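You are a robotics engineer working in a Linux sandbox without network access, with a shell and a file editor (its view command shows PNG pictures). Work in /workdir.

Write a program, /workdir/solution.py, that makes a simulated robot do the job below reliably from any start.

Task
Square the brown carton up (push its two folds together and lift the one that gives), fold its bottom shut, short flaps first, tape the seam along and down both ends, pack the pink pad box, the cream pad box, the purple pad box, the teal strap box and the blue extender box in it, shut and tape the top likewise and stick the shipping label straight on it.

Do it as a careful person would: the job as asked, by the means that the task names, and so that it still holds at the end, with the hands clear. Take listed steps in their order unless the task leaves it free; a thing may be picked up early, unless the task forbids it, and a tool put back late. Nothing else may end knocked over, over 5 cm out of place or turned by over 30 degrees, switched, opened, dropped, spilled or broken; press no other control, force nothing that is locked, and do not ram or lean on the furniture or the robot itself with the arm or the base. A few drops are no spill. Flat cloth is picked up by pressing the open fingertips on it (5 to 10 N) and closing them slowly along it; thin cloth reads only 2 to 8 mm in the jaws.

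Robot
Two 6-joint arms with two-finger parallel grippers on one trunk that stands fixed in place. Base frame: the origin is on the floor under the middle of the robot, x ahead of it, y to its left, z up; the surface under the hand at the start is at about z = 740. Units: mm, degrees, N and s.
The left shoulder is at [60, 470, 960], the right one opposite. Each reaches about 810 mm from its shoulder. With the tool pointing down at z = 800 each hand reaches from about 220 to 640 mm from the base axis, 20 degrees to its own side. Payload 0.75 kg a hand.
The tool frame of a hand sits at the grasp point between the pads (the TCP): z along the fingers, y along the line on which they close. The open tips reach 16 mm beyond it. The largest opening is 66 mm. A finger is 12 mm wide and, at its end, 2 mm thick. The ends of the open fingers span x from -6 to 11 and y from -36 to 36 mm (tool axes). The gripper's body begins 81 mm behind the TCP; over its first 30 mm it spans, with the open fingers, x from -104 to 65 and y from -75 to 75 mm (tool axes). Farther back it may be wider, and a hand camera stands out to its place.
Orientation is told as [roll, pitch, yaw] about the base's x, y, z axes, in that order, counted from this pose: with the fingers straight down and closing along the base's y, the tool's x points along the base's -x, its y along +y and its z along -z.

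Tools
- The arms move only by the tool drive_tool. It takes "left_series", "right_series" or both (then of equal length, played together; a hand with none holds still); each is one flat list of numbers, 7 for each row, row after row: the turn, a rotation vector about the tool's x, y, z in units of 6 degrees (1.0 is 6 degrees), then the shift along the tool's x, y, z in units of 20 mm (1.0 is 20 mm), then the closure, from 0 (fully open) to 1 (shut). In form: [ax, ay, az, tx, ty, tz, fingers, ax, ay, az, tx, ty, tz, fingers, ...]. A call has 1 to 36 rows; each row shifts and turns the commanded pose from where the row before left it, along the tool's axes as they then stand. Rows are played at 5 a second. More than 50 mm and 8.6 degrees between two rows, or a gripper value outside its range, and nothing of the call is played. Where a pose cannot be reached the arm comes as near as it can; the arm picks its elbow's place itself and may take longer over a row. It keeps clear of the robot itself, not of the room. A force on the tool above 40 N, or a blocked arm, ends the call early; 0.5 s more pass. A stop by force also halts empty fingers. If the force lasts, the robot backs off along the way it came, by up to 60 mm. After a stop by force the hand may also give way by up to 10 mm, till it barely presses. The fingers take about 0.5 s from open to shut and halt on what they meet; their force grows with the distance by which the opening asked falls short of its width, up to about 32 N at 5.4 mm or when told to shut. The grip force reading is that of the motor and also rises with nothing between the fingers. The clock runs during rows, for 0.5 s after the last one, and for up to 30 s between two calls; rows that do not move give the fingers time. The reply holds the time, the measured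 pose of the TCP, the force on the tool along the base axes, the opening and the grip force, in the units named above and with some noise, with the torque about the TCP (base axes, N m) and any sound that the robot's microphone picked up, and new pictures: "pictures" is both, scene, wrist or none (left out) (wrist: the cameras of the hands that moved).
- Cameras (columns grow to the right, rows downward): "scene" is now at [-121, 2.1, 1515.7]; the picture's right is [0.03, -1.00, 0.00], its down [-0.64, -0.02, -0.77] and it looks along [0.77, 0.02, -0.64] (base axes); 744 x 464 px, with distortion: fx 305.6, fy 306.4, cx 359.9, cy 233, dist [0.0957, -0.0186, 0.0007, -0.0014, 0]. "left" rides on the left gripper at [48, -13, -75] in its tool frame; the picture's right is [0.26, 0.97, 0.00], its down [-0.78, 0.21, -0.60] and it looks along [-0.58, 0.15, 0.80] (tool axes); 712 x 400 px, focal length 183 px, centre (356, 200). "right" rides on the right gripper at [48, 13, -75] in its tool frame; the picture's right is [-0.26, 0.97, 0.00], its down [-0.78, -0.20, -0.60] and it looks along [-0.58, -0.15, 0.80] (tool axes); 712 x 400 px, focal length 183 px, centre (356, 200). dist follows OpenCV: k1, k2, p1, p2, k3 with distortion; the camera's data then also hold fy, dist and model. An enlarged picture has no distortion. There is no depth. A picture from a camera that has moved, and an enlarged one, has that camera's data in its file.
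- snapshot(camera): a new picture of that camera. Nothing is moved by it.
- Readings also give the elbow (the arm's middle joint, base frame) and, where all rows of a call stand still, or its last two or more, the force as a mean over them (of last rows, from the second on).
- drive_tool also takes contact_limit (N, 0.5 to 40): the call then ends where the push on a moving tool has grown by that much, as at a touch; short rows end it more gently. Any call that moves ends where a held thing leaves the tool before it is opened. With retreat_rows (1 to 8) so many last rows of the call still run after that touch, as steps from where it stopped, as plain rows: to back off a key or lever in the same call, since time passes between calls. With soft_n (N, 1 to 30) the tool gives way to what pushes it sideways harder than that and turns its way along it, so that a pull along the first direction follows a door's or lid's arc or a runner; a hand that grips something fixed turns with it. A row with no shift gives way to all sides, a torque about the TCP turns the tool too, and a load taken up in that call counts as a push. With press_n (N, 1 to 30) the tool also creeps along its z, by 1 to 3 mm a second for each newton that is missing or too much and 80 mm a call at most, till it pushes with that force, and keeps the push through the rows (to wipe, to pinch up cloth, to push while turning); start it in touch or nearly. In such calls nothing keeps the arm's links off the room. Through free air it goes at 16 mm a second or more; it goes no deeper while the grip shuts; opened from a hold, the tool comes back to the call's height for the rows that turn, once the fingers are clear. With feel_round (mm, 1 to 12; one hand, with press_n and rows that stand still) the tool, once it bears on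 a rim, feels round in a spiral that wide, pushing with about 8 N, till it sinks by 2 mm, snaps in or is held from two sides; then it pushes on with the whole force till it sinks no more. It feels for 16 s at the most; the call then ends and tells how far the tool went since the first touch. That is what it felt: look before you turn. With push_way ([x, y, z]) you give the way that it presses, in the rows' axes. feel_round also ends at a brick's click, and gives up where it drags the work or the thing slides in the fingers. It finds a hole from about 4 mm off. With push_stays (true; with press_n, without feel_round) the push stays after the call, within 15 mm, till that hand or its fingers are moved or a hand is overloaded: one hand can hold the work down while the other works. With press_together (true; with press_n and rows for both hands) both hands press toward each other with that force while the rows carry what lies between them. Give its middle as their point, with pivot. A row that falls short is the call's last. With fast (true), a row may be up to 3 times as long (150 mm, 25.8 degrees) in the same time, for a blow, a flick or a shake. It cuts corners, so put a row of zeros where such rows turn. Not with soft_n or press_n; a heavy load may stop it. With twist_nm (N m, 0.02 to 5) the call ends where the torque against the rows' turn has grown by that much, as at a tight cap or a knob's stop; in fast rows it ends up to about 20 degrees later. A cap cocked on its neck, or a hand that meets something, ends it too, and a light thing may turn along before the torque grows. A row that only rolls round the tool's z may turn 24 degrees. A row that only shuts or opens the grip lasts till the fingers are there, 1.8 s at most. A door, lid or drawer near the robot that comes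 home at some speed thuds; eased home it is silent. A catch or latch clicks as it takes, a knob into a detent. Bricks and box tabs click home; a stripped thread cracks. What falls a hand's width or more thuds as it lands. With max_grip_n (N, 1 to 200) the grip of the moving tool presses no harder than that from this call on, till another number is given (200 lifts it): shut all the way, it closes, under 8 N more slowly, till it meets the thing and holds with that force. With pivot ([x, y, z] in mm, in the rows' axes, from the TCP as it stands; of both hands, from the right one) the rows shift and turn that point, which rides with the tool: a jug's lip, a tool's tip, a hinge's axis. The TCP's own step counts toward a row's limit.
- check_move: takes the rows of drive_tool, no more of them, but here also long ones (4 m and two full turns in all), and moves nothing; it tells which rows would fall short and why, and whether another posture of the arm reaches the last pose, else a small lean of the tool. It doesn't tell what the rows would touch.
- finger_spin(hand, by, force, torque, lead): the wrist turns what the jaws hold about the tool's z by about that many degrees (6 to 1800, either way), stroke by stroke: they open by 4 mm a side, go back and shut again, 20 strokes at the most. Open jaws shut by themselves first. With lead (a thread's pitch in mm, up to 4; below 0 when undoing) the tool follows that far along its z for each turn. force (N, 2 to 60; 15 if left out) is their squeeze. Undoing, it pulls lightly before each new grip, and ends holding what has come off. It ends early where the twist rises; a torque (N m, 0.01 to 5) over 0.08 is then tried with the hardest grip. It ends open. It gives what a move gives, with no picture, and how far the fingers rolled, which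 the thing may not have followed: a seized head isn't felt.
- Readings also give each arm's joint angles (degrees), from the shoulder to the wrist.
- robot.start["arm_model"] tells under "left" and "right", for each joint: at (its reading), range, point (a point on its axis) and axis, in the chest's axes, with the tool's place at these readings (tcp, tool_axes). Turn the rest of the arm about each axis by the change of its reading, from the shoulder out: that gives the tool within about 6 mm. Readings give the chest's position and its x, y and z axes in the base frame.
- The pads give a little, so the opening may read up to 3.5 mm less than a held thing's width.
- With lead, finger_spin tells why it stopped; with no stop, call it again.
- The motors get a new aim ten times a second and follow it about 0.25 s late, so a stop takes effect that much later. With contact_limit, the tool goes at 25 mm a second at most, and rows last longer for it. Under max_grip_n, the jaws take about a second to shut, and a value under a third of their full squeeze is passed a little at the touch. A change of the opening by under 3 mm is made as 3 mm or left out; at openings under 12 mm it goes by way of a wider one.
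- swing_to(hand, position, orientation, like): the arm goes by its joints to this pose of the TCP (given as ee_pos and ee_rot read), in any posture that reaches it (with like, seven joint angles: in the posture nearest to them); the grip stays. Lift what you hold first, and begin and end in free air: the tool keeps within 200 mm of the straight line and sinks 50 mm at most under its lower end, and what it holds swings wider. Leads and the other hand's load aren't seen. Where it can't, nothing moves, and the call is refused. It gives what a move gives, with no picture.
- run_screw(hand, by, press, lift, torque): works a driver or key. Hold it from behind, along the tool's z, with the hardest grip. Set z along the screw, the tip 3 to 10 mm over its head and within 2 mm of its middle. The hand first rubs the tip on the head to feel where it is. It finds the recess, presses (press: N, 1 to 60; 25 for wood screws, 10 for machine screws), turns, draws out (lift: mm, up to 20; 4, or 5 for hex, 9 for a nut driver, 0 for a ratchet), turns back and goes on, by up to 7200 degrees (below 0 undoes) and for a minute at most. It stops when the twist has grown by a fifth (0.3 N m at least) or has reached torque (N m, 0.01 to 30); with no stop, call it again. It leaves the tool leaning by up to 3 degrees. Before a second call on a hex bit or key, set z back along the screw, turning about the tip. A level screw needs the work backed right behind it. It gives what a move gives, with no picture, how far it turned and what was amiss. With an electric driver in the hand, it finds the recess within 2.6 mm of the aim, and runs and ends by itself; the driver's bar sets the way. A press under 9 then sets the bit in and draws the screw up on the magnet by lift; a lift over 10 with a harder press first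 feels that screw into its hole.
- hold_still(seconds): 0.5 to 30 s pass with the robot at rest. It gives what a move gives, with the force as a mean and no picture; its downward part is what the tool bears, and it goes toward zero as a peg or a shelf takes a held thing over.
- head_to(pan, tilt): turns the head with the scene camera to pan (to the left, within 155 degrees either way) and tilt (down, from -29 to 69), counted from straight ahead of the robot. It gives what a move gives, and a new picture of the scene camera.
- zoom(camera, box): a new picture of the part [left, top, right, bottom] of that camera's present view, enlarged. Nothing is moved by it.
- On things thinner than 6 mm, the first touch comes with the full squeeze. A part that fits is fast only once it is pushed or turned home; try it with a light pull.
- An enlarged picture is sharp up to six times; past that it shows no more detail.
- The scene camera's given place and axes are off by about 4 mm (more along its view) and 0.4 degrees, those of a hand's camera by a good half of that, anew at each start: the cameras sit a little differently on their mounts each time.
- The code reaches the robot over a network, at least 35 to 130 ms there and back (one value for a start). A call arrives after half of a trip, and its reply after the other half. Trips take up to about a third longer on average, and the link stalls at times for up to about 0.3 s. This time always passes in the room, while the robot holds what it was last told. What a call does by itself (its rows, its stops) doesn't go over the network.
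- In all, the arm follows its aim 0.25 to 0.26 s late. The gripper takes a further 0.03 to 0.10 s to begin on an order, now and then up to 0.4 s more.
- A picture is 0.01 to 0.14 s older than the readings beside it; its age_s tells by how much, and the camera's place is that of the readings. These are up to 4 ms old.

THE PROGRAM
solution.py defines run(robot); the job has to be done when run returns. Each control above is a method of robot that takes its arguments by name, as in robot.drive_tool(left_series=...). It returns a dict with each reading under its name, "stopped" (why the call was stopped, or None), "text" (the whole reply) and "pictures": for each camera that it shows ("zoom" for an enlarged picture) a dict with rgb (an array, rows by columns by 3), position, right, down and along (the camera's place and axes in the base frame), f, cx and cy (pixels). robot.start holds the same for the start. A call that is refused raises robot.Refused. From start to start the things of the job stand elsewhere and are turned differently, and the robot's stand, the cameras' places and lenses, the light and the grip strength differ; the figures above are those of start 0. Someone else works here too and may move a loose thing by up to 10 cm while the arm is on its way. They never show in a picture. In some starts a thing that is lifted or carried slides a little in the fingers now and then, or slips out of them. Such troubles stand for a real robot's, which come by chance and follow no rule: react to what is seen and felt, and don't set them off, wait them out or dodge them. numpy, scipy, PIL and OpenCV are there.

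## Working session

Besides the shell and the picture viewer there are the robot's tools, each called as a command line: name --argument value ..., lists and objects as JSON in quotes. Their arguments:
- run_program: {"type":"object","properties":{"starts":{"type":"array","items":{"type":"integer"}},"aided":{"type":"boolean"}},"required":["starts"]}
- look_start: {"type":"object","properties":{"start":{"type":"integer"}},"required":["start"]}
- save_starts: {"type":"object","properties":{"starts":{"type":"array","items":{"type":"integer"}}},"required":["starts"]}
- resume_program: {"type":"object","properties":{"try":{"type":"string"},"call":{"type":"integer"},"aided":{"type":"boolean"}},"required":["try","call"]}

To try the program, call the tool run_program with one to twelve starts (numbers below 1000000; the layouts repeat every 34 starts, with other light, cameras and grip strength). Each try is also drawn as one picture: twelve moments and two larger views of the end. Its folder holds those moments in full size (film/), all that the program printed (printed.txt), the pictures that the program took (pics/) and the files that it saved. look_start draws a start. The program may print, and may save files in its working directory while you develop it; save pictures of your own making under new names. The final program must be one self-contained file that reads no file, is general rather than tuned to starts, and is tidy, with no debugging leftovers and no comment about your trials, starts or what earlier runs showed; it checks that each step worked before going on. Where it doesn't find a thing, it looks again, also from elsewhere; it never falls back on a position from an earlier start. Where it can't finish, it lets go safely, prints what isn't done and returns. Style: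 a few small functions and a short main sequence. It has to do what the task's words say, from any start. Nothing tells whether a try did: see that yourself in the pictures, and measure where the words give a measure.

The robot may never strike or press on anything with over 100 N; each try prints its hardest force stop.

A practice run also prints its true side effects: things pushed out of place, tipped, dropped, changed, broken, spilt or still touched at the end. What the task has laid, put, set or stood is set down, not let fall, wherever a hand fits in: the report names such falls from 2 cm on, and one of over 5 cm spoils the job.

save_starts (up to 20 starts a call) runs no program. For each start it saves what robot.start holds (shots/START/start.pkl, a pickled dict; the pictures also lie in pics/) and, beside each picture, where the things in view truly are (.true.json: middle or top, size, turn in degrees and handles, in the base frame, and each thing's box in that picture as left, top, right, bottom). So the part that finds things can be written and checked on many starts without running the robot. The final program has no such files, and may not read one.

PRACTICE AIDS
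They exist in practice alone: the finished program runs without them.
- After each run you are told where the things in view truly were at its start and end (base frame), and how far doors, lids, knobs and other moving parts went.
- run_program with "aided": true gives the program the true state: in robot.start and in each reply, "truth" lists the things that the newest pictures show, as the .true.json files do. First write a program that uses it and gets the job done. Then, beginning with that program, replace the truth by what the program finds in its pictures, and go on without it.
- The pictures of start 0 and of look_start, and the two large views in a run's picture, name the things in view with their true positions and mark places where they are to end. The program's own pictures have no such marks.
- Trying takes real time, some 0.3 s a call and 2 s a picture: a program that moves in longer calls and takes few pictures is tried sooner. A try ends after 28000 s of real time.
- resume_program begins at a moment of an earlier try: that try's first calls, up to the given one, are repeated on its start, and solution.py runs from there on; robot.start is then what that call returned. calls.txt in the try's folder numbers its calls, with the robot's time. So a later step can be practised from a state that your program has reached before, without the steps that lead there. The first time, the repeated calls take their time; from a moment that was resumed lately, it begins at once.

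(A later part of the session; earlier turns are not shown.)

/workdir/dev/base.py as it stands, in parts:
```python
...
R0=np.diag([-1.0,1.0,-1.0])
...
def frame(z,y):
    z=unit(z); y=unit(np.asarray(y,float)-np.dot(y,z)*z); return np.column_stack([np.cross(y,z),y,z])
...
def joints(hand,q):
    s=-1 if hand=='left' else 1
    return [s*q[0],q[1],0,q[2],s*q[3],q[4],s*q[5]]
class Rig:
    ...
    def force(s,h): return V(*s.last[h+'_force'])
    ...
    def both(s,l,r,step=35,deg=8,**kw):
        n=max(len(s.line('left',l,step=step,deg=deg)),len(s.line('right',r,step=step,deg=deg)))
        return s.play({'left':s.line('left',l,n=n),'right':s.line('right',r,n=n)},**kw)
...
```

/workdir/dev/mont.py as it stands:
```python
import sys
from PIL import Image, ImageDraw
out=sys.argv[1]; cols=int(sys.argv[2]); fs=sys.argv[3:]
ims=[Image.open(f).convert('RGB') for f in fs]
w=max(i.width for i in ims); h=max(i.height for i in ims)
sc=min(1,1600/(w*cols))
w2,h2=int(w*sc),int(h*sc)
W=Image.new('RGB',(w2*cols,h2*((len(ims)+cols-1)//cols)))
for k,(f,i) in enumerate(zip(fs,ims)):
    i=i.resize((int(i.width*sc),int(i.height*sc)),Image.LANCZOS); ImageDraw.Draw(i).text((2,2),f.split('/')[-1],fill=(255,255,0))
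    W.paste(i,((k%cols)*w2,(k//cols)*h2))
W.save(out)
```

```bash
cd /workdir; cat > dev/core.py <<'EOF'
"""Erect a carton, tape its bottom, pack it, tape its top and label it.

Lengths are in mm, angles in degrees. A pose is (position, rotation matrix) in the base frame.
"""
import cv2
import numpy as np
from scipy.optimize import least_squares
from scipy.spatial.transform import Rotation

HANDS = ("left", "right")
X, Y, Z = np.eye(3)
TABLE = 740.0
DOWN = np.diag([-1.0, 1.0, -1.0])
SHOULDER = {"left": np.array([60.0, 470.0, 960.0]), "right": np.array([60.0, -470.0, 960.0])}
MIRROR = {"left": np.array([-1, 1, 1, -1, 1, -1]), "right": np.ones(6)}
JOINT_RANGE = np.array([[-175, -104, 2, -175, -105, -175], [175, 70, 178, 175, 126, 175]])
OPEN, SHUT = 0.0, 1.0


class Failed(Exception):
    """A step of the job could not be done."""


# ---------------------------------------------------------------- geometry

def vec(*values):
    return np.array(values, float)


def norm(v):
    return float(np.linalg.norm(v))


def unit(v):
    return np.asarray(v, float) / norm(v)


def sin(deg):
    return np.sin(np.radians(deg))


def cos(deg):
    return np.cos(np.radians(deg))


def wrap(deg, period=360):
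    return (deg + period / 2) % period - period / 2


def heading(v):
    return float(np.degrees(np.arctan2(v[1], v[0])))


def spin(rotvec):
    return cv2.Rodrigues(np.radians(np.asarray(rotvec, float)))[0]


def turn(axis, deg):
    return spin(unit(axis) * deg)


def rotvec(R):
    return Rotation.from_matrix(R).as_rotvec(degrees=True)


def aim(z, y):
    """Tool axes with the fingers along z, closing as nearly as possible along y."""
    z = unit(z)
    y = unit(y - np.dot(y, z) * z)
    return np.column_stack([np.cross(y, z), y, z])


def between(a, b, share):
    return a[0] + (b[0] - a[0]) * share, a[1] @ spin(rotvec(a[1].T @ b[1]) * share)


def forward(hand, q):
    R = turn(Z, q[0]) @ turn(Y, q[1])
    elbow = SHOULDER[hand] + R @ vec(60, 0, 300)
    R = R @ turn(Y, q[2])
    wrist = elbow + 300 * R[:, 2]
    R = R @ turn(Z, q[3]) @ turn(Y, q[4]) @ turn(Z, q[5])
    return wrist + 200 * R[:, 2], R


def inverse(hand, p, R, flipped=False):
    """Joint angles for a pose; out of reach, those of the stretched arm."""
    w = p - 200 * R[:, 2] - SHOULDER[hand]
    upper, fore = np.hypot(60, 300), 300.0
    d = min(norm(w), upper + fore - 0.01)
    lean = np.degrees(np.arctan2(np.hypot(w[0], w[1]), w[2]))
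    shoulder = lean - np.degrees(np.arccos((upper**2 + d**2 - fore**2) / (2 * upper * d)) + np.arctan2(60, 300))
    forearm = lean + np.degrees(np.arccos((fore**2 + d**2 - upper**2) / (2 * fore * d)))
    M = (turn(Z, heading(w)) @ turn(Y, forearm)).T @ R
    roll, pitch, twist = heading(M[:, 2]), np.degrees(np.arccos(np.clip(M[2, 2], -1, 1))), heading([-M[2, 0], M[2, 1]])
    if flipped:
        roll, pitch, twist = wrap(roll + 180), -pitch, wrap(twist + 180)
    return vec(heading(w), shoulder, forearm - shoulder, roll, pitch, twist)


def slack(hand, p, R, flipped=False):
    """Degrees left to the nearest joint limit, to the stretched elbow or to the straight wrist."""
    q = inverse(hand, p, R, flipped)
    return min((q - JOINT_RANGE[0]).min(), (JOINT_RANGE[1] - q).min(), q[2] - 20, abs(q[4]) - 5)


# ---------------------------------------------------------------- the robot

class Arm:
    """One arm: its calibration, its last reading and the pose that it is told to hold."""

    def __init__(self, hand):
        self.hand = hand
        self.errors = np.zeros(15)  # joint zeros, place of the base, turn and shift of the camera
        self.closure = OPEN

    def update(self, reply):
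        get = lambda name: np.array(reply[f"{self.hand}_{name}"], float)
        self.read = get("ee_pos"), Rotation.from_euler("xyz", get("ee_rot"), degrees=True).as_matrix() @ DOWN
        self.joints = np.delete(get("joint angles"), 2) * MIRROR[self.hand]
        self.force, self.width = get("force"), float(get("gripper_width"))
        self.flipped = self.joints[4] < 0

    def corrected(self, read, joints, errors):
        (p0, R0), (p1, R1) = forward(self.hand, joints), forward(self.hand, joints + errors[:6])
        return read[0] + p1 - p0 + errors[6:9], R1 @ R0.T @ read[1]

    @property
    def pose(self):
        return self.corrected(self.read, self.joints, self.errors)

    @property
    def goal(self):
        return self.corrected(self.told, inverse(self.hand, *self.told, self.flipped), self.errors)

    def order(self, p, R, flipped):
        """The pose to ask for, so that the tool truly gets to (p, R)."""
        q = inverse(self.hand, p - self.errors[6:9], R, flipped)
        return forward(self.hand, q - self.errors[:6])


class Rig:
    """Moves the arms to true poses in the base frame and takes calibrated pictures."""

    def __init__(self, robot):
        self.robot = robot
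        self.arms = {hand: Arm(hand) for hand in HANDS}
        self.left, self.right = self.arms.values()
        self.scene_errors = np.zeros(6)
        self.scene, self.white = None, {}
        for arm in self.arms.values():
            arm.update(robot.start)
            arm.told = arm.read

    def call(self, name, **args):
        reply = getattr(self.robot, name)(**args)
        if "left_ee_pos" in reply:
            for arm in self.arms.values():
                arm.update(reply)
        return reply

    def swing(self, arm, p, R, flipped=False):
        p, R = arm.order(p, R, flipped)
        like = np.insert(inverse(arm.hand, p, R, flipped) * MIRROR[arm.hand], 2, 0)
        angles = Rotation.from_matrix(R @ DOWN).as_euler("xyz", degrees=True)
        reply = self.call("swing_to", hand=arm.hand, position=p.tolist(), orientation=angles.tolist(), like=like.tolist())
        arm.told = arm.read if reply["stopped"] else (p, R)
        return not reply["stopped"]

    def play(self, paths, **options):
        """Plays one pose a row for each arm in paths. Tells whether it got through unstopped."""
        count = max(map(len, paths.values()))
        for first in range(0, count, 36):
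            series = {}
            for arm, path in paths.items():
                rows = series[f"{arm.hand}_series"] = []
                for i in range(first, min(count, first + 36)):
                    p, R, *closure = path[min(i, len(path) - 1)]
                    arm.closure = closure[0] if closure else arm.closure
                    p, R = arm.order(p, R, arm.flipped)
                    shift, twist = arm.told[1].T @ (p - arm.told[0]), rotvec(arm.told[1].T @ R)
                    shift, twist = shift / max(1, norm(shift) / 49.5), twist / max(1, norm(twist) / 8.5)
                    arm.told = arm.told[0] + arm.told[1] @ shift, arm.told[1] @ spin(twist)
                    rows += [*(twist / 6).tolist(), *(shift / 20).tolist(), float(arm.closure)]
            if self.call("drive_tool", **series, **options)["stopped"]:
                for arm in paths:
                    arm.told = arm.read
                return False
        return True

    def move(self, ways, step=40, **options):
        """Takes each arm along straight lines through its list of poses, all in time with each other."""
        paths = {arm: [arm.goal] for arm in ways}
        for leg in range(max(map(len, ways.values()))):
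            ends = {arm: way[min(leg, len(way) - 1)] for arm, way in ways.items()}
            starts = {arm: path[-1] for arm, path in paths.items()}
            rows = max(max(norm(ends[a][0] - starts[a][0]) / step, norm(rotvec(starts[a][1].T @ ends[a][1])) / 7.5) for a in ways)
            rows = max(1, int(np.ceil(rows)))
            for arm, end in ends.items():
                paths[arm] += [(*between(starts[arm], end, (i + 1) / rows), *end[2:]) for i in range(rows)]
        return self.play({arm: path[1:] for arm, path in paths.items()}, **options)

    def go(self, arm, *way, **options):
        return self.move({arm: way}, **options)

    def shift(self, arm, by, **options):
        return self.go(arm, (arm.goal[0] + by, arm.goal[1]), **options)

    def settle(self, targets, within=1.5, tries=4):
        """Leads the command past the target till the soft joints have truly brought the tool there."""
        for _ in range(tries):
            off = {arm: (p - arm.pose[0], rotvec(R @ arm.pose[1].T)) for arm, (p, R) in targets.items()}
            paths = {arm: [(arm.goal[0] + 0.8 * d, spin(0.8 * w) @ arm.goal[1])] * 2
                     for arm, (d, w) in off.items() if norm(d) > within or norm(w) > within}
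            if not paths:
                break
            self.play(paths)

    def grip(self, arm, closure, **options):
        self.play({arm: [(*arm.goal, closure)] * 3}, **options)
        return arm.width

    def look_ahead(self):
        self.scene = View(self, "scene", self.call("head_to", pan=0, tilt=45)["pictures"]["scene"])
        return self.scene

    def snap(self, camera):
        return View(self, camera, self.call("snapshot", camera=camera)["pictures"][camera])

    def zoom(self, points, view=None, margin=0.12):
        """An enlarged picture of the part of a camera's view that holds these points."""
        view = view or self.scene
        pixels, size = view.project(points), np.array(view.rgb.shape[1::-1])
        middle, span = (pixels.max(0) + pixels.min(0)) / 2, np.ptp(pixels, axis=0)
        half = size / 2 * np.clip((span / size).max() * (1 + 2 * margin), 1 / 6, 0.9)
        middle = np.clip(middle, half, size - half)
        box = [int(round(c)) for c in (*(middle - half), *(middle + half))]
        return View(self, view.camera, self.call("zoom", camera=view.camera, box=box)["pictures"]["zoom"])


# ---------------------------------------------------------------- pictures

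class View:
    """A picture, with its colours balanced and its camera put where it truly is."""

    def __init__(self, rig, camera, picture):
        self.camera, self.rgb = camera, picture["rgb"]
        self.focal = vec(picture["f"], picture.get("fy", picture["f"]))
        self.centre = vec(picture["cx"], picture["cy"])
        self.dist = np.array(picture.get("dist", np.zeros(5)), float)
        axes = np.column_stack([picture["right"], picture["down"], picture["along"]])
        self.given = np.array(picture["position"], float), Rotation.from_matrix(axes).as_matrix()
        self.arm = rig.arms.get(camera)
        if self.arm:
            self.read, self.joints = self.arm.read, self.arm.joints
        self.place(self.arm.errors if self.arm else rig.scene_errors)
        if camera not in rig.white:
            rig.white[camera] = white_of(self.rgb)
        self.colour = cv2.GaussianBlur(self.rgb.astype(np.float32), (0, 0), 0.8) / rig.white[camera]

    def place(self, errors):
        p, R = self.given
        if self.arm:
            self.tool = self.arm.corrected(self.read, self.joints, errors)
            carry = self.tool[1] @ self.read[1].T
            p, R = self.tool[0] + carry @ (p - self.read[0]), carry @ R
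        self.eye, self.axes = p + R @ errors[-3:], R @ spin(errors[-6:-3])

    def project(self, points):
        local = (np.reshape(points, (-1, 3)) - self.eye) @ self.axes
        xy = local[:, :2] / np.maximum(local[:, 2:], 1.0)
        r2 = np.minimum((xy**2).sum(1, keepdims=True), 3.0)
        return self.centre + self.focal * xy * (1 + self.dist[0] * r2 + self.dist[1] * r2**2)

    def onto(self, pixels, z):
        """The points at height z that these pixels show."""
        xy = seen = (np.reshape(pixels, (-1, 2)) - self.centre) / self.focal
        for _ in range(6):
            r2 = (xy**2).sum(1, keepdims=True)
            xy = seen / (1 + self.dist[0] * r2 + self.dist[1] * r2**2)
        rays = np.c_[xy, np.ones(len(xy))] @ self.axes.T
        return self.eye + rays * (z - self.eye[2]) / np.minimum(rays[:, 2:], -1e-3)

    def sample(self, image, pixels):
        """Values of an image at these pixels; not a number outside it."""
        maps = np.reshape(pixels, (-1, np.shape(pixels)[-2], 2)).astype(np.float32)
        values = cv2.remap(image, maps[..., 0], maps[..., 1], cv2.INTER_LINEAR, borderValue=(np.nan,) * 3)
        return values.reshape(np.shape(pixels)[:-1] + image.shape[2:])


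def white_of(rgb):
    """The camera's colour cast, from the grey room that fills most of a wide picture."""
    pixels = cv2.blur(rgb.astype(np.float32), (5, 5)).reshape(-1, 3) + 1
    pixels = pixels[(pixels.mean(1) > np.percentile(pixels.mean(1), 50)) & (pixels.max(1) < 250)]
    tint = np.log(pixels / pixels[:, 1:2])
    grey = np.median(tint, axis=0)
    for reach in (0.2, 0.1, 0.05):
        near = np.abs(tint - grey).max(1) < reach
        grey = np.median(tint[near], axis=0) if near.any() else grey
    return (np.exp(grey) * np.median(pixels[near, 1] if near.any() else pixels[:, 1])).astype(np.float32)


def tints(colour):
    """Brightness, red against blue, and green against both."""
    r, g, b = np.moveaxis(np.log(np.maximum(colour, 0) + 0.02), -1, 0)
    return colour.max(-1), r - b, g - (r + b) / 2
EOF
cat > dev/dbg.py <<'EOF'
import json, time, pickle
np.set_printoptions(precision=1,suppress=True,linewidth=200)
class DRig(Rig):
    def __init__(s,robot):
        s.n=0; s.truth={}; s.seen=[]; s.reply=robot.start; s.note(robot.start); super().__init__(robot)
    def note(s,r):
        if 'truth' in r: s.seen=[t['name'] for t in r['truth']]
        for t in r.get('truth',[]): s.truth[t['name']]=t
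    def call(s,name,**kw):
        r=super().call(name,**kw); s.n+=1; s.note(r)
        if 'left_ee_pos' in r:
            s.reply=r
            extra=[l[:150] for l in r['text'].split('\n') if not l.startswith(('clock','left_','right_','chest','head pan','stops so far','left joints','right joints'))]
            if extra: print('  !',s.n,extra)
        return r
    def show(s,tag,*arms):
        print(f"[{s.n}] {tag}",*[f"{a.hand[0].upper()} p{a.pose[0]} e{a.pose[0]-a.goal[0]} er{rotvec(a.pose[1]@a.goal[1].T)} F{a.force.round()} w{a.width}" for a in arms or s.arms.values()])
    def carton(s,tag=''):
        T=s.truth; c=T.get('brown carton',{})
        print(f'[{s.n}]',tag,'C' if 'brown carton' in s.seen else 'C(old)',c.get('centre'),c.get('yaw'),c.get('tilt'),'in',T.get('brown carton inside',{}).get('top'),' '.join(f"{n[13:].replace(' flap','').replace('bottom','b').replace('top','t').replace(' ','.')}={T[n]['now']:.0f}" for n in sorted(s.seen) if 'now' in T[n]),*[T[n] for n in s.seen if 'tape' in n and 'gun' not in n])
    def peek(s,P,half=250):
        return s.zoom([P+half*d for d in (Y,-Y)],margin=0)
def savepic(name,rgb): cv2.imwrite(name,np.ascontiguousarray(rgb[:,:,::-1]))
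EOF
cat > /tmp/plan.py <<'EOF'
import sys; sys.path.insert(0,'/workdir/dev')
from core import *
np.set_printoptions(precision=0,suppress=True)
for C in (vec(420,-150,750),vec(480,-290,750),vec(370,-10,750)):
  for h in HANDS:
    s=1 if h=='left' else -1
    to=unit((C-SHOULDER[h])*[1,1,0]); side=np.cross(Z,to)
    for back,off,hgt,lean,bank,tw in ((90,0,200,20,0,0),(200,0,230,65,0,0),(100,110,190,35,-35,0),(100,-110,190,35,35,0),(140,0,200,25,0,90),(140,0,200,25,0,-90),(150,0,220,30,0,180)):
        p=C-back*to+off*side+hgt*Z
        R=turn(to,bank)@turn(side,-lean)@turn(Z,heading(to)+tw)@DOWN
        print(h,p,inverse(h,p,R),round(slack(h,p,R)))
EOF
python3 /tmp/plan.py
```

```text
left [375. -72. 950.] [-60.  46.  41.  -0.  73.   0.] 21
left [320.  23. 980.] [ -60.    8.  120.  180.   13. -180.] -5
left [465.  -8. 940.] [-38.  43.  59. -48.  61.  29.] 27
left [ 275. -119.  940.] [-82.  43.  59.  48.  61. -29.] 27
left [350. -29. 950.] [-60.  29.  73.   0.  53. -90.] 41
left [350. -29. 950.] [-60.  29.  73.   0.  53.  90.] 41
left [345. -20. 970.] [-60.  24.  80.  -0.  47. 180.] -5
right [ 353. -210.  950.] [ 42.  -2. 116.  -0.  46.   0.] 41
right [ 271. -283.  980.] [  42.  -41.  164. -180.    7.  180.] -5
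right [ 272. -134.  940.] [ 79.   7. 120. -59.  58.  61.] 53
right [ 418. -299.  940.] [  4.   7. 120.  59.  58. -61.] 53
right [ 315. -243.  950.] [ 42. -13. 130.   0.  38. -90.] 33
right [ 315. -243.  950.] [ 42. -13. 130.   0.  38.  90.] 33
right [ 308. -250.  970.] [ 42. -19. 133.   0.  36. 180.] -5
left [ 436. -211.  950.] [-61.  64.  12.  -0.  84.   0.] -8
left [ 383. -115.  980.] [-61.  32.  81.   0.   2.  -0.] -3
left [ 528. -149.  940.] [-44.  69.  12. -40.  73.   9.] -8
left [ 335. -256.  940.] [-78.  69.  12.  40.  73.  -9.] -8
left [ 412. -167.  950.] [-61.  63.  12.  -0.  80. -90.] -8
left [ 412. -167.  950.] [-61.  63.  12.  -0.  80.  90.] -8
left [ 407. -159.  970.] [ -61.   62.   12.   -0.   76. -180.] -8
right [ 397. -325.  950.] [ 23.  -6. 121.   0.  45.  -0.] 40
right [ 296. -369.  980.] [  23.  -51.  167. -180.    1.  180.] -5
right [ 345. -228.  940.] [ 63.   3. 124. -58.  59.  63.] 54
right [ 431. -430.  940.] [-17.   3. 124.  58.  59. -63.] 54
right [ 351. -345.  950.] [ 23. -18. 134.  -0.  39. -90.] 34
right [ 351. -345.  950.] [ 23. -18. 134.  -0.  39.  90.] 34
right [ 342. -349.  970.] [  23.  -25.  137.   -0.   38. -180.] -5
left [321.  66. 950.] [-57.  14.  95.   0.  51.   0.] 46
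left [261. 158. 980.] [ -57.  -18.  149.  180.   17. -180.] -5
left [408. 134. 940.] [-27.  18. 102. -57.  55.  51.] 50
left [223.  14. 940.] [-87.  18. 102.  57.  55. -51.] 50
left [294. 108. 950.] [-57.   3. 112.   0.  40. -90.] 35
left [294. 108. 950.] [-57.   3. 112.   0.  40.  90.] 35
left [289. 116. 970.] [ -57.   -3.  116.   -0.   37. -180.] -5
right [320. -85. 950.] [ 56.  11. 100.  -0.  49.   0.] 44
right [ 258. -176.  980.] [  56.  -21.  152. -180.   16.  180.] -5
right [223. -31. 940.] [ 87.  16. 105. -58.  56.  53.] 51
right [ 405. -154.  940.] [ 25.  16. 105.  58.  56. -53.] 51
right [ 292. -126.  950.] [ 56.  -0. 116.  -0.  40. -90.] 35
right [ 292. -126.  950.] [ 56.  -0. 116.  -0.  40.  90.] 35
right [ 286. -134.  970.] [  56.   -6.  119.   -0.   36. -180.] -5
```

```bash
cd /workdir; cat > /tmp/plan.py <<'EOF'
import sys; sys.path.insert(0,'/workdir/dev')
from core import *
np.set_printoptions(precision=0,suppress=True)
def survey_poses(hand,C):
    out=(C-SHOULDER[hand])*[1,1,0]; to=unit(out); side=np.cross(Z,to)
    for back,off,height,twist in ((40,0,250,0),(60,130,210,70),(60,-130,210,-70),(150,0,330,0)):
        p=C-max(back,back+norm(out)-560-height*0)*to*1+off*side+height*Z
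        R=aim(C-p,side)@turn(Z,twist)
        yield p,R
for C in (vec(420,-150,750),vec(480,-290,750),vec(370,-10,750),vec(490,-40,750),vec(400,-240,750)):
  for h in HANDS:
    for p,R in survey_poses(h,C):
        print(h,p,inverse(h,p,R),round(slack(h,p,R)))
EOF
python3 /tmp/plan.py
```

```text
left [ 321.   20. 1000.] [-60.  10.  97.  -0.  35.  -0.] 30
left [423. 103. 960.] [-30.  19.  98. -59.  51. 144.] 31
left [199. -28. 960.] [ -89.   19.   98.   59.   51. -144.] 31
left [ 266.  115. 1080.] [-60. -16. 113.  -0.  40.   0.] 35
right [ 390. -177. 1000.] [42. 11. 88. -0. 72.  0.] 54
right [289. -93. 960.] [ 73.  20.  89. -35.  78. 116.] 48
right [ 462. -287.  960.] [  10.   20.   89.   35.   78. -116.] 48
right [ 308. -250. 1080.] [ 42. -21. 111.   0.  66.   0.] 60
left [ 312.   15. 1000.] [-61.   6. 111.  -0.   9.   0.] 4
left [416.  95. 960.] [-32.  16. 110. -86.  42. 174.] 1
left [188. -30. 960.] [ -91.   16.  110.   86.   42. -174.] 1
left [ 258.  111. 1080.] [-61. -20. 122.  -0.  23.   0.] 18
right [ 443. -306. 1000.] [23.  6. 95.  0. 70.  0.] 56
right [ 374. -194.  960.] [ 57.  16.  95. -35.  78. 118.] 48
right [ 476. -433.  960.] [ -10.   16.   95.   35.   78. -118.] 48
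right [ 342. -349. 1080.] [ 23. -26. 115.   0.  67.  -0.] 59
left [ 342.   33. 1000.] [-57.  25.  67.  -0.  76.  -0.] 45
left [440. 121. 960.] [-30.  31.  70. -36.  80. 110.] 39
left [222. -21. 960.] [ -85.   31.   70.   36.   80. -110.] 39
left [ 282.  126. 1080.] [-57.  -7.  98.  -0.  63.  -0.] 58
right [ 348.  -43. 1000.] [56. 25. 66. -0. 79.  0.] 45
right [229.  13. 960.] [ 83.  32.  69. -35.  82. 108.] 38
right [ 444. -132.  960.] [  29.   32.   69.   35.   82. -108.] 38
right [ 286. -134. 1080.] [56. -7. 98.  0. 65.  0.] 60
left [ 395.   72. 1000.] [-50.  13.  90.   0.  47.  -0.] 42
left [482. 172. 960.] [-21.  22.  91. -50.  58. 133.] 42
left [283.   4. 960.] [ -79.   22.   91.   50.   58. -133.] 42
left [ 324.  157. 1080.] [-50. -13. 109.   0.  47.  -0.] 42
right [ 428. -102. 1000.] [45. 19. 77.  0. 64. -0.] 51
right [322. -25. 960.] [ 73.  27.  80. -41.  70. 119.] 43
right [ 505. -208.  960.] [  17.   27.   80.   41.   70. -119.] 43
right [ 350. -180. 1080.] [ 45. -10. 103.   0.  56.  -0.] 51
left [ 285.    1. 1000.] [-64.   7. 105.  -0.  21.   0.] 16
left [393.  75. 960.] [-35.  17. 105. -72.  45. 159.] 16
left [159. -37. 960.] [ -94.   17.  105.   72.   45. -159.] 16
left [ 237.  100. 1080.] [-64. -18. 118.   0.  31.  -0.] 26
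right [ 367. -262. 1000.] [ 34.  -3. 105.  -0.  68.   0.] 58
right [ 277. -166.  960.] [ 72.   9. 105. -34.  77. 123.] 49
right [ 423. -381.  960.] [  -3.    9.  105.   34.   77. -123.] 49
right [ 276. -324. 1080.] [ 34. -35. 121.   0.  70.  -0.] 56
```

```bash
cd /workdir; cat > dev/e4.py <<'EOF'
PARK={'left':(vec(230,400,1080),turn(Z,-20)@DOWN),'right':(vec(200,-400,1080),turn(Z,20)@DOWN)}
def survey_poses(hand,C):
    out=(C-SHOULDER[hand])*[1,1,0]; to=unit(out); side=np.cross(Z,to)
    for back,off,height,twist in ((30,0,250,0),(50,130,220,40),(150,0,330,0),(50,-110,220,-40)):
        p=C-(back+0.85*max(0,norm(out)-560))*to+off*side+height*Z
        yield p,aim(C-p,side)@turn(Z,twist)
def run(robot):
    g=DRig(robot); data=[]
    g.play({a:[(*a.goal,SHUT)] for a in g.arms.values()})
    for a in g.arms.values(): g.swing(a,*PARK[a.hand])
    r=g.call('head_to',pan=0,tilt=45); data.append(('scene',r['pictures']['scene'],g.reply)); g.scene=View(g,'scene',r['pictures']['scene'])
    c=g.truth['brown carton inside']; u=turn(Z,c['yaw'])@X; v=np.cross(Z,u); C=vec(*c['top'][:2],750)+45*v+85*u
    z=g.zoom([C+a*u+b*v for a in(-205,205) for b in(-137,137)])
    data.append(('scene',dict(rgb=z.rgb,f=z.focal[0],cx=z.centre[0],cy=z.centre[1],position=z.given[0],right=z.given[1][:,0],down=z.given[1][:,1],along=z.given[1][:,2]),g.reply))
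    for a in g.arms.values():
        for p,R in survey_poses(a.hand,C):
            g.swing(a,p,R); r=g.call('snapshot',camera=a.hand); data.append((a.hand,r['pictures'][a.hand],g.reply))
        g.swing(a,*PARK[a.hand])
    print(r.keys())
    pickle.dump((robot.start,data,g.truth),open('cal.pkl','wb'))
EOF
cat dev/core.py dev/dbg.py dev/e4.py > solution.py
```

```text
(no output)
```

run_program --starts '[6,8,21]' --aided true

```text
start 6: the program ran to its end; ended at 26 s after 23 calls; force stops 0; side effects: none; picture: runs/009_start6/film.png
truly, at the start (base frame, mm): brown carton middle [420.0, -65.0, 742.0], turned -90.0 degrees; pink pad box middle [493.0, 284.0, 767.0], turned 3.0 degrees; brown carton inside top [375.0, -65.0, 828.0], turned -90.0 degrees; cream pad box middle [348.0, 282.0, 767.0], turned -2.0 degrees; purple pad box middle [538.0, 198.0, 767.0], turned 1.0 degrees; teal strap box middle [415.0, 197.0, 764.0], turned 4.0 degrees; blue extender box middle [303.0, 196.0, 764.0], turned -3.0 degrees; shipping label middle [654.0, -275.0, 815.0], turned -90.0 degrees; goods board middle [423.0, 240.0, 744.0], turned -89.0 degrees; brown carton left bottom flap middle [330.0, -30.0, 749.0], turned to 0.0 degrees (shut 90.0, open 0.0); brown carton front bottom flap middle [326.0, -65.0, 742.0], turned to 0.0 degrees (shut 90.0, open 0.0); brown carton left wall middle [420.0, -30.0, 749.0], turned to 2.0 degrees (shut 90.0, open 0.0); brown carton back bottom flap middle [326.0, -235.0, 752.0], turned to 0.0 degrees (shut 90.0, open 0.0); brown carton back wall middle [420.0, -235.0, 752.0], turned to 178.0 degrees (shut 90.0, open 0.0); brown carton left top flap middle [510.0, -30.0, 749.0], turned to 0.0 degrees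 (shut 90.0, open 0.0); brown carton front top flap middle [514.0, -65.0, 742.0], turned to 0.0 degrees (shut 90.0, open 0.0)
truly, at the end (base frame, mm): brown carton middle [420.0, -65.0, 742.0], turned -90.0 degrees; pink pad box middle [493.0, 284.0, 767.0], turned 3.0 degrees; brown carton inside top [375.0, -65.0, 828.0], turned -90.0 degrees; cream pad box middle [348.0, 282.0, 767.0], turned -2.0 degrees; purple pad box middle [538.0, 198.0, 767.0], turned 1.0 degrees; teal strap box middle [415.0, 197.0, 764.0], turned 4.0 degrees; blue extender box middle [303.0, 196.0, 764.0], turned -3.0 degrees; shipping label middle [654.0, -275.0, 815.0], turned -90.0 degrees; brown carton right bottom flap middle [330.0, -270.0, 745.0], turned to -0.0 degrees (shut 90.0, open 0.0); brown carton back bottom flap middle [326.0, -235.0, 752.0], turned to 0.0 degrees (shut 90.0, open 0.0); red tape gun middle [440.0, -455.0, 769.0], turned 10.0 degrees; goods board middle [423.0, 240.0, 744.0], turned -89.0 degrees; brown carton back wall middle [420.0, -235.0, 752.0], turned to 178.0 degrees (shut 90.0, open 0.0)
truly, parts that move: brown carton left bottom flap turns from 90 (shut) to 0 (open) degrees: 0 at the start, 0 to 0 on the way, 0 at the end; brown carton front bottom flap turns from 90 (shut) to 0 (open) degrees: 0 at the start, 0 to 0 on the way, 0 at the end; brown carton left wall turns from 90 (shut) to 0 (open) degrees: 2 at the start, 2 to 2 on the way, 2 at the end; brown carton back bottom flap turns from 90 (shut) to 0 (open) degrees: 0 at the start, 0 to 0 on the way, 0 at the end; brown carton back wall turns from 90 (shut) to 0 (open) degrees: 178 at the start, 178 to 178 on the way, 178 at the end; brown carton left top flap turns from 90 (shut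) to 0 (open) degrees: 0 at the start, 0 to 0 on the way, 0 at the end; brown carton front top flap turns from 90 (shut) to 0 (open) degrees: 0 at the start, 0 to 0 on the way, 0 at the end; brown carton right bottom flap turns from 90 (shut) to 0 (open) degrees: -0 at the start, -0 to -0 on the way, -0 at the end
dict_keys(['stopped', 'text', 'taken', 'truth', 'pictures'])

start 8: the program ran to its end; ended at 25 s after 23 calls; force stops 0; side effects: none; picture: runs/009_start8/film.png
truly, at the start (base frame, mm): pink pad box middle [608.0, 380.0, 767.0], turned 1.0 degrees; brown carton inside top [440.0, 35.0, 828.0], turned -109.0 degrees; cream pad box middle [463.0, 382.0, 767.0], turned -4.0 degrees; purple pad box middle [652.0, 293.0, 767.0], turned -1.0 degrees; teal strap box middle [529.0, 295.0, 764.0], turned 2.0 degrees; blue extender box middle [417.0, 296.0, 764.0], turned -5.0 degrees; shipping label middle [662.0, -172.0, 815.0], turned -84.0 degrees; brown carton back bottom flap middle [338.0, -109.0, 752.0], turned to 0.0 degrees (shut 90.0, open 0.0); brown carton front bottom flap middle [394.0, 51.0, 742.0], turned to 0.0 degrees (shut 90.0, open 0.0); brown carton left bottom flap middle [409.0, 83.0, 749.0], turned to 0.0 degrees (shut 90.0, open 0.0); brown carton back wall middle [426.0, -140.0, 752.0], turned to 178.0 degrees (shut 90.0, open 0.0); brown carton left wall middle [494.0, 54.0, 749.0], turned to 2.0 degrees (shut 90.0, open 0.0); goods board middle [538.0, 338.0, 744.0], turned -91.0 degrees; brown carton back top flap middle [515.0, -171.0, 752.0], turned to 0.0 degrees (shut 90.0, open 0.0); brown carton front top flap middle [571.0, -11.0, 742.0], turned to 0.0 degrees (shut 90.0, open 0.0); brown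 carton left top flap middle [579.0, 24.0, 749.0], turned to 0.0 degrees (shut 90.0, open 0.0)
truly, at the end (base frame, mm): brown carton middle [482.0, 20.0, 742.0], turned -109.0 degrees; pink pad box middle [608.0, 380.0, 767.0], turned 1.0 degrees; brown carton inside top [440.0, 35.0, 828.0], turned -109.0 degrees; cream pad box middle [463.0, 382.0, 767.0], turned -4.0 degrees; purple pad box middle [652.0, 293.0, 767.0], turned -1.0 degrees; teal strap box middle [529.0, 295.0, 764.0], turned 2.0 degrees; blue extender box middle [417.0, 296.0, 764.0], turned -5.0 degrees; shipping label middle [662.0, -172.0, 815.0], turned -84.0 degrees; brown carton right bottom flap middle [330.0, -143.0, 745.0], turned to -0.0 degrees (shut 90.0, open 0.0)
truly, parts that move: brown carton back bottom flap turns from 90 (shut) to 0 (open) degrees: 0 at the start, 0 to 0 on the way, 0 at the end; brown carton front bottom flap turns from 90 (shut) to 0 (open) degrees: 0 at the start, 0 to 0 on the way, 0 at the end; brown carton left bottom flap turns from 90 (shut) to 0 (open) degrees: 0 at the start, 0 to 0 on the way, 0 at the end; brown carton back wall turns from 90 (shut) to 0 (open) degrees: 178 at the start, 178 to 178 on the way, 178 at the end; brown carton left wall turns from 90 (shut) to 0 (open) degrees: 2 at the start, 2 to 2 on the way, 2 at the end; brown carton back top flap turns from 90 (shut) to 0 (open) degrees: 0 at the start, 0 to 0 on the way, 0 at the end; brown carton front top flap turns from 90 (shut) to 0 (open) degrees: 0 at the start, 0 to 0 on the way, 0 at the end; brown carton left top flap turns from 90 (shut) to 0 (open) degrees: 0 at the start, 0 to 0 on the way, 0 at the end
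dict_keys(['stopped', 'text', 'taken', 'truth', 'pictures'])

start 21: the program ran to its end; ended at 27 s after 23 calls; force stops 0; side effects: none; picture: runs/009_start21/film.png
truly, at the start (base frame, mm): pink pad box middle [385.0, 27.0, 767.0], turned 177.0 degrees; brown carton inside top [391.0, -189.0, 828.0], turned -81.0 degrees; cream pad box middle [530.0, 13.0, 767.0], turned 172.0 degrees; purple pad box middle [349.0, 117.0, 767.0], turned 175.0 degrees; teal strap box middle [471.0, 105.0, 764.0], turned 178.0 degrees; blue extender box middle [583.0, 95.0, 764.0], turned 171.0 degrees; shipping label middle [702.0, -352.0, 815.0], turned -114.0 degrees; brown carton left bottom flap middle [341.0, -162.0, 749.0], turned to 0.0 degrees (shut 90.0, open 0.0); brown carton front bottom flap middle [342.0, -197.0, 742.0], turned to 0.0 degrees (shut 90.0, open 0.0); brown carton left wall middle [429.0, -147.0, 749.0], turned to 2.0 degrees (shut 90.0, open 0.0); brown carton back bottom flap middle [369.0, -365.0, 752.0], turned to 0.0 degrees (shut 90.0, open 0.0); brown carton back wall middle [462.0, -350.0, 752.0], turned to 178.0 degrees (shut 90.0, open 0.0); brown carton left top flap middle [518.0, -133.0, 749.0], turned to 0.0 degrees (shut 90.0, open 0.0); brown carton front top flap middle [528.0, -167.0, 742.0], turned to 0.0 degrees (shut 90.0, open 0.0); brown carton back top flap middle [554.0, -335.0, 752.0], turned to 0.0 degrees (shut 90.0, open 0.0); goods board middle [459.0, 63.0, 744.0], turned 85.0 degrees
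truly, at the end (base frame, mm): brown carton middle [435.0, -182.0, 742.0], turned -81.0 degrees; pink pad box middle [385.0, 27.0, 767.0], turned 177.0 degrees; brown carton inside top [391.0, -189.0, 828.0], turned -81.0 degrees; cream pad box middle [530.0, 13.0, 767.0], turned 172.0 degrees; purple pad box middle [349.0, 117.0, 767.0], turned 175.0 degrees; teal strap box middle [471.0, 105.0, 764.0], turned 178.0 degrees; blue extender box middle [583.0, 95.0, 764.0], turned 171.0 degrees; shipping label middle [702.0, -352.0, 815.0], turned -114.0 degrees; brown carton back bottom flap middle [369.0, -365.0, 752.0], turned to 0.0 degrees (shut 90.0, open 0.0); brown carton right bottom flap middle [378.0, -399.0, 745.0], turned to -0.0 degrees (shut 90.0, open 0.0); brown carton front bottom flap middle [342.0, -197.0, 742.0], turned to 0.0 degrees (shut 90.0, open 0.0); brown carton back wall middle [462.0, -350.0, 752.0], turned to 178.0 degrees (shut 90.0, open 0.0); brown carton left bottom flap middle [341.0, -162.0, 749.0], turned to 0.0 degrees (shut 90.0, open 0.0); red tape gun middle [441.0, -551.0, 769.0], turned 19.0 degrees
truly, parts that move: brown carton left bottom flap turns from 90 (shut) to 0 (open) degrees: 0 at the start, 0 to 0 on the way, 0 at the end; brown carton front bottom flap turns from 90 (shut) to 0 (open) degrees: 0 at the start, 0 to 0 on the way, 0 at the end; brown carton left wall turns from 90 (shut) to 0 (open) degrees: 2 at the start, 2 to 2 on the way, 2 at the end; brown carton back bottom flap turns from 90 (shut) to 0 (open) degrees: 0 at the start, 0 to 0 on the way, 0 at the end; brown carton back wall turns from 90 (shut) to 0 (open) degrees: 178 at the start, 178 to 178 on the way, 178 at the end; brown carton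 left top flap turns from 90 (shut) to 0 (open) degrees: 0 at the start, 0 to 0 on the way, 0 at the end; brown carton front top flap turns from 90 (shut) to 0 (open) degrees: 0 at the start, 0 to 0 on the way, 0 at the end; brown carton back top flap turns from 90 (shut) to 0 (open) degrees: 0 at the start, 0 to 0 on the way, 0 at the end
dict_keys(['stopped', 'text', 'taken', 'truth', 'pictures'])
```

```bash
cd /workdir; ls -d runs/* | tail -3; d=$(ls -d runs/* | tail -1); python3 dev/mont.py view/a.png 3 $d/pics/0[0-9][1-9]_*.png $d/pics/0[1-9]0_*.png
```

```text
runs/009_start21
runs/009_start6
runs/009_start8
```

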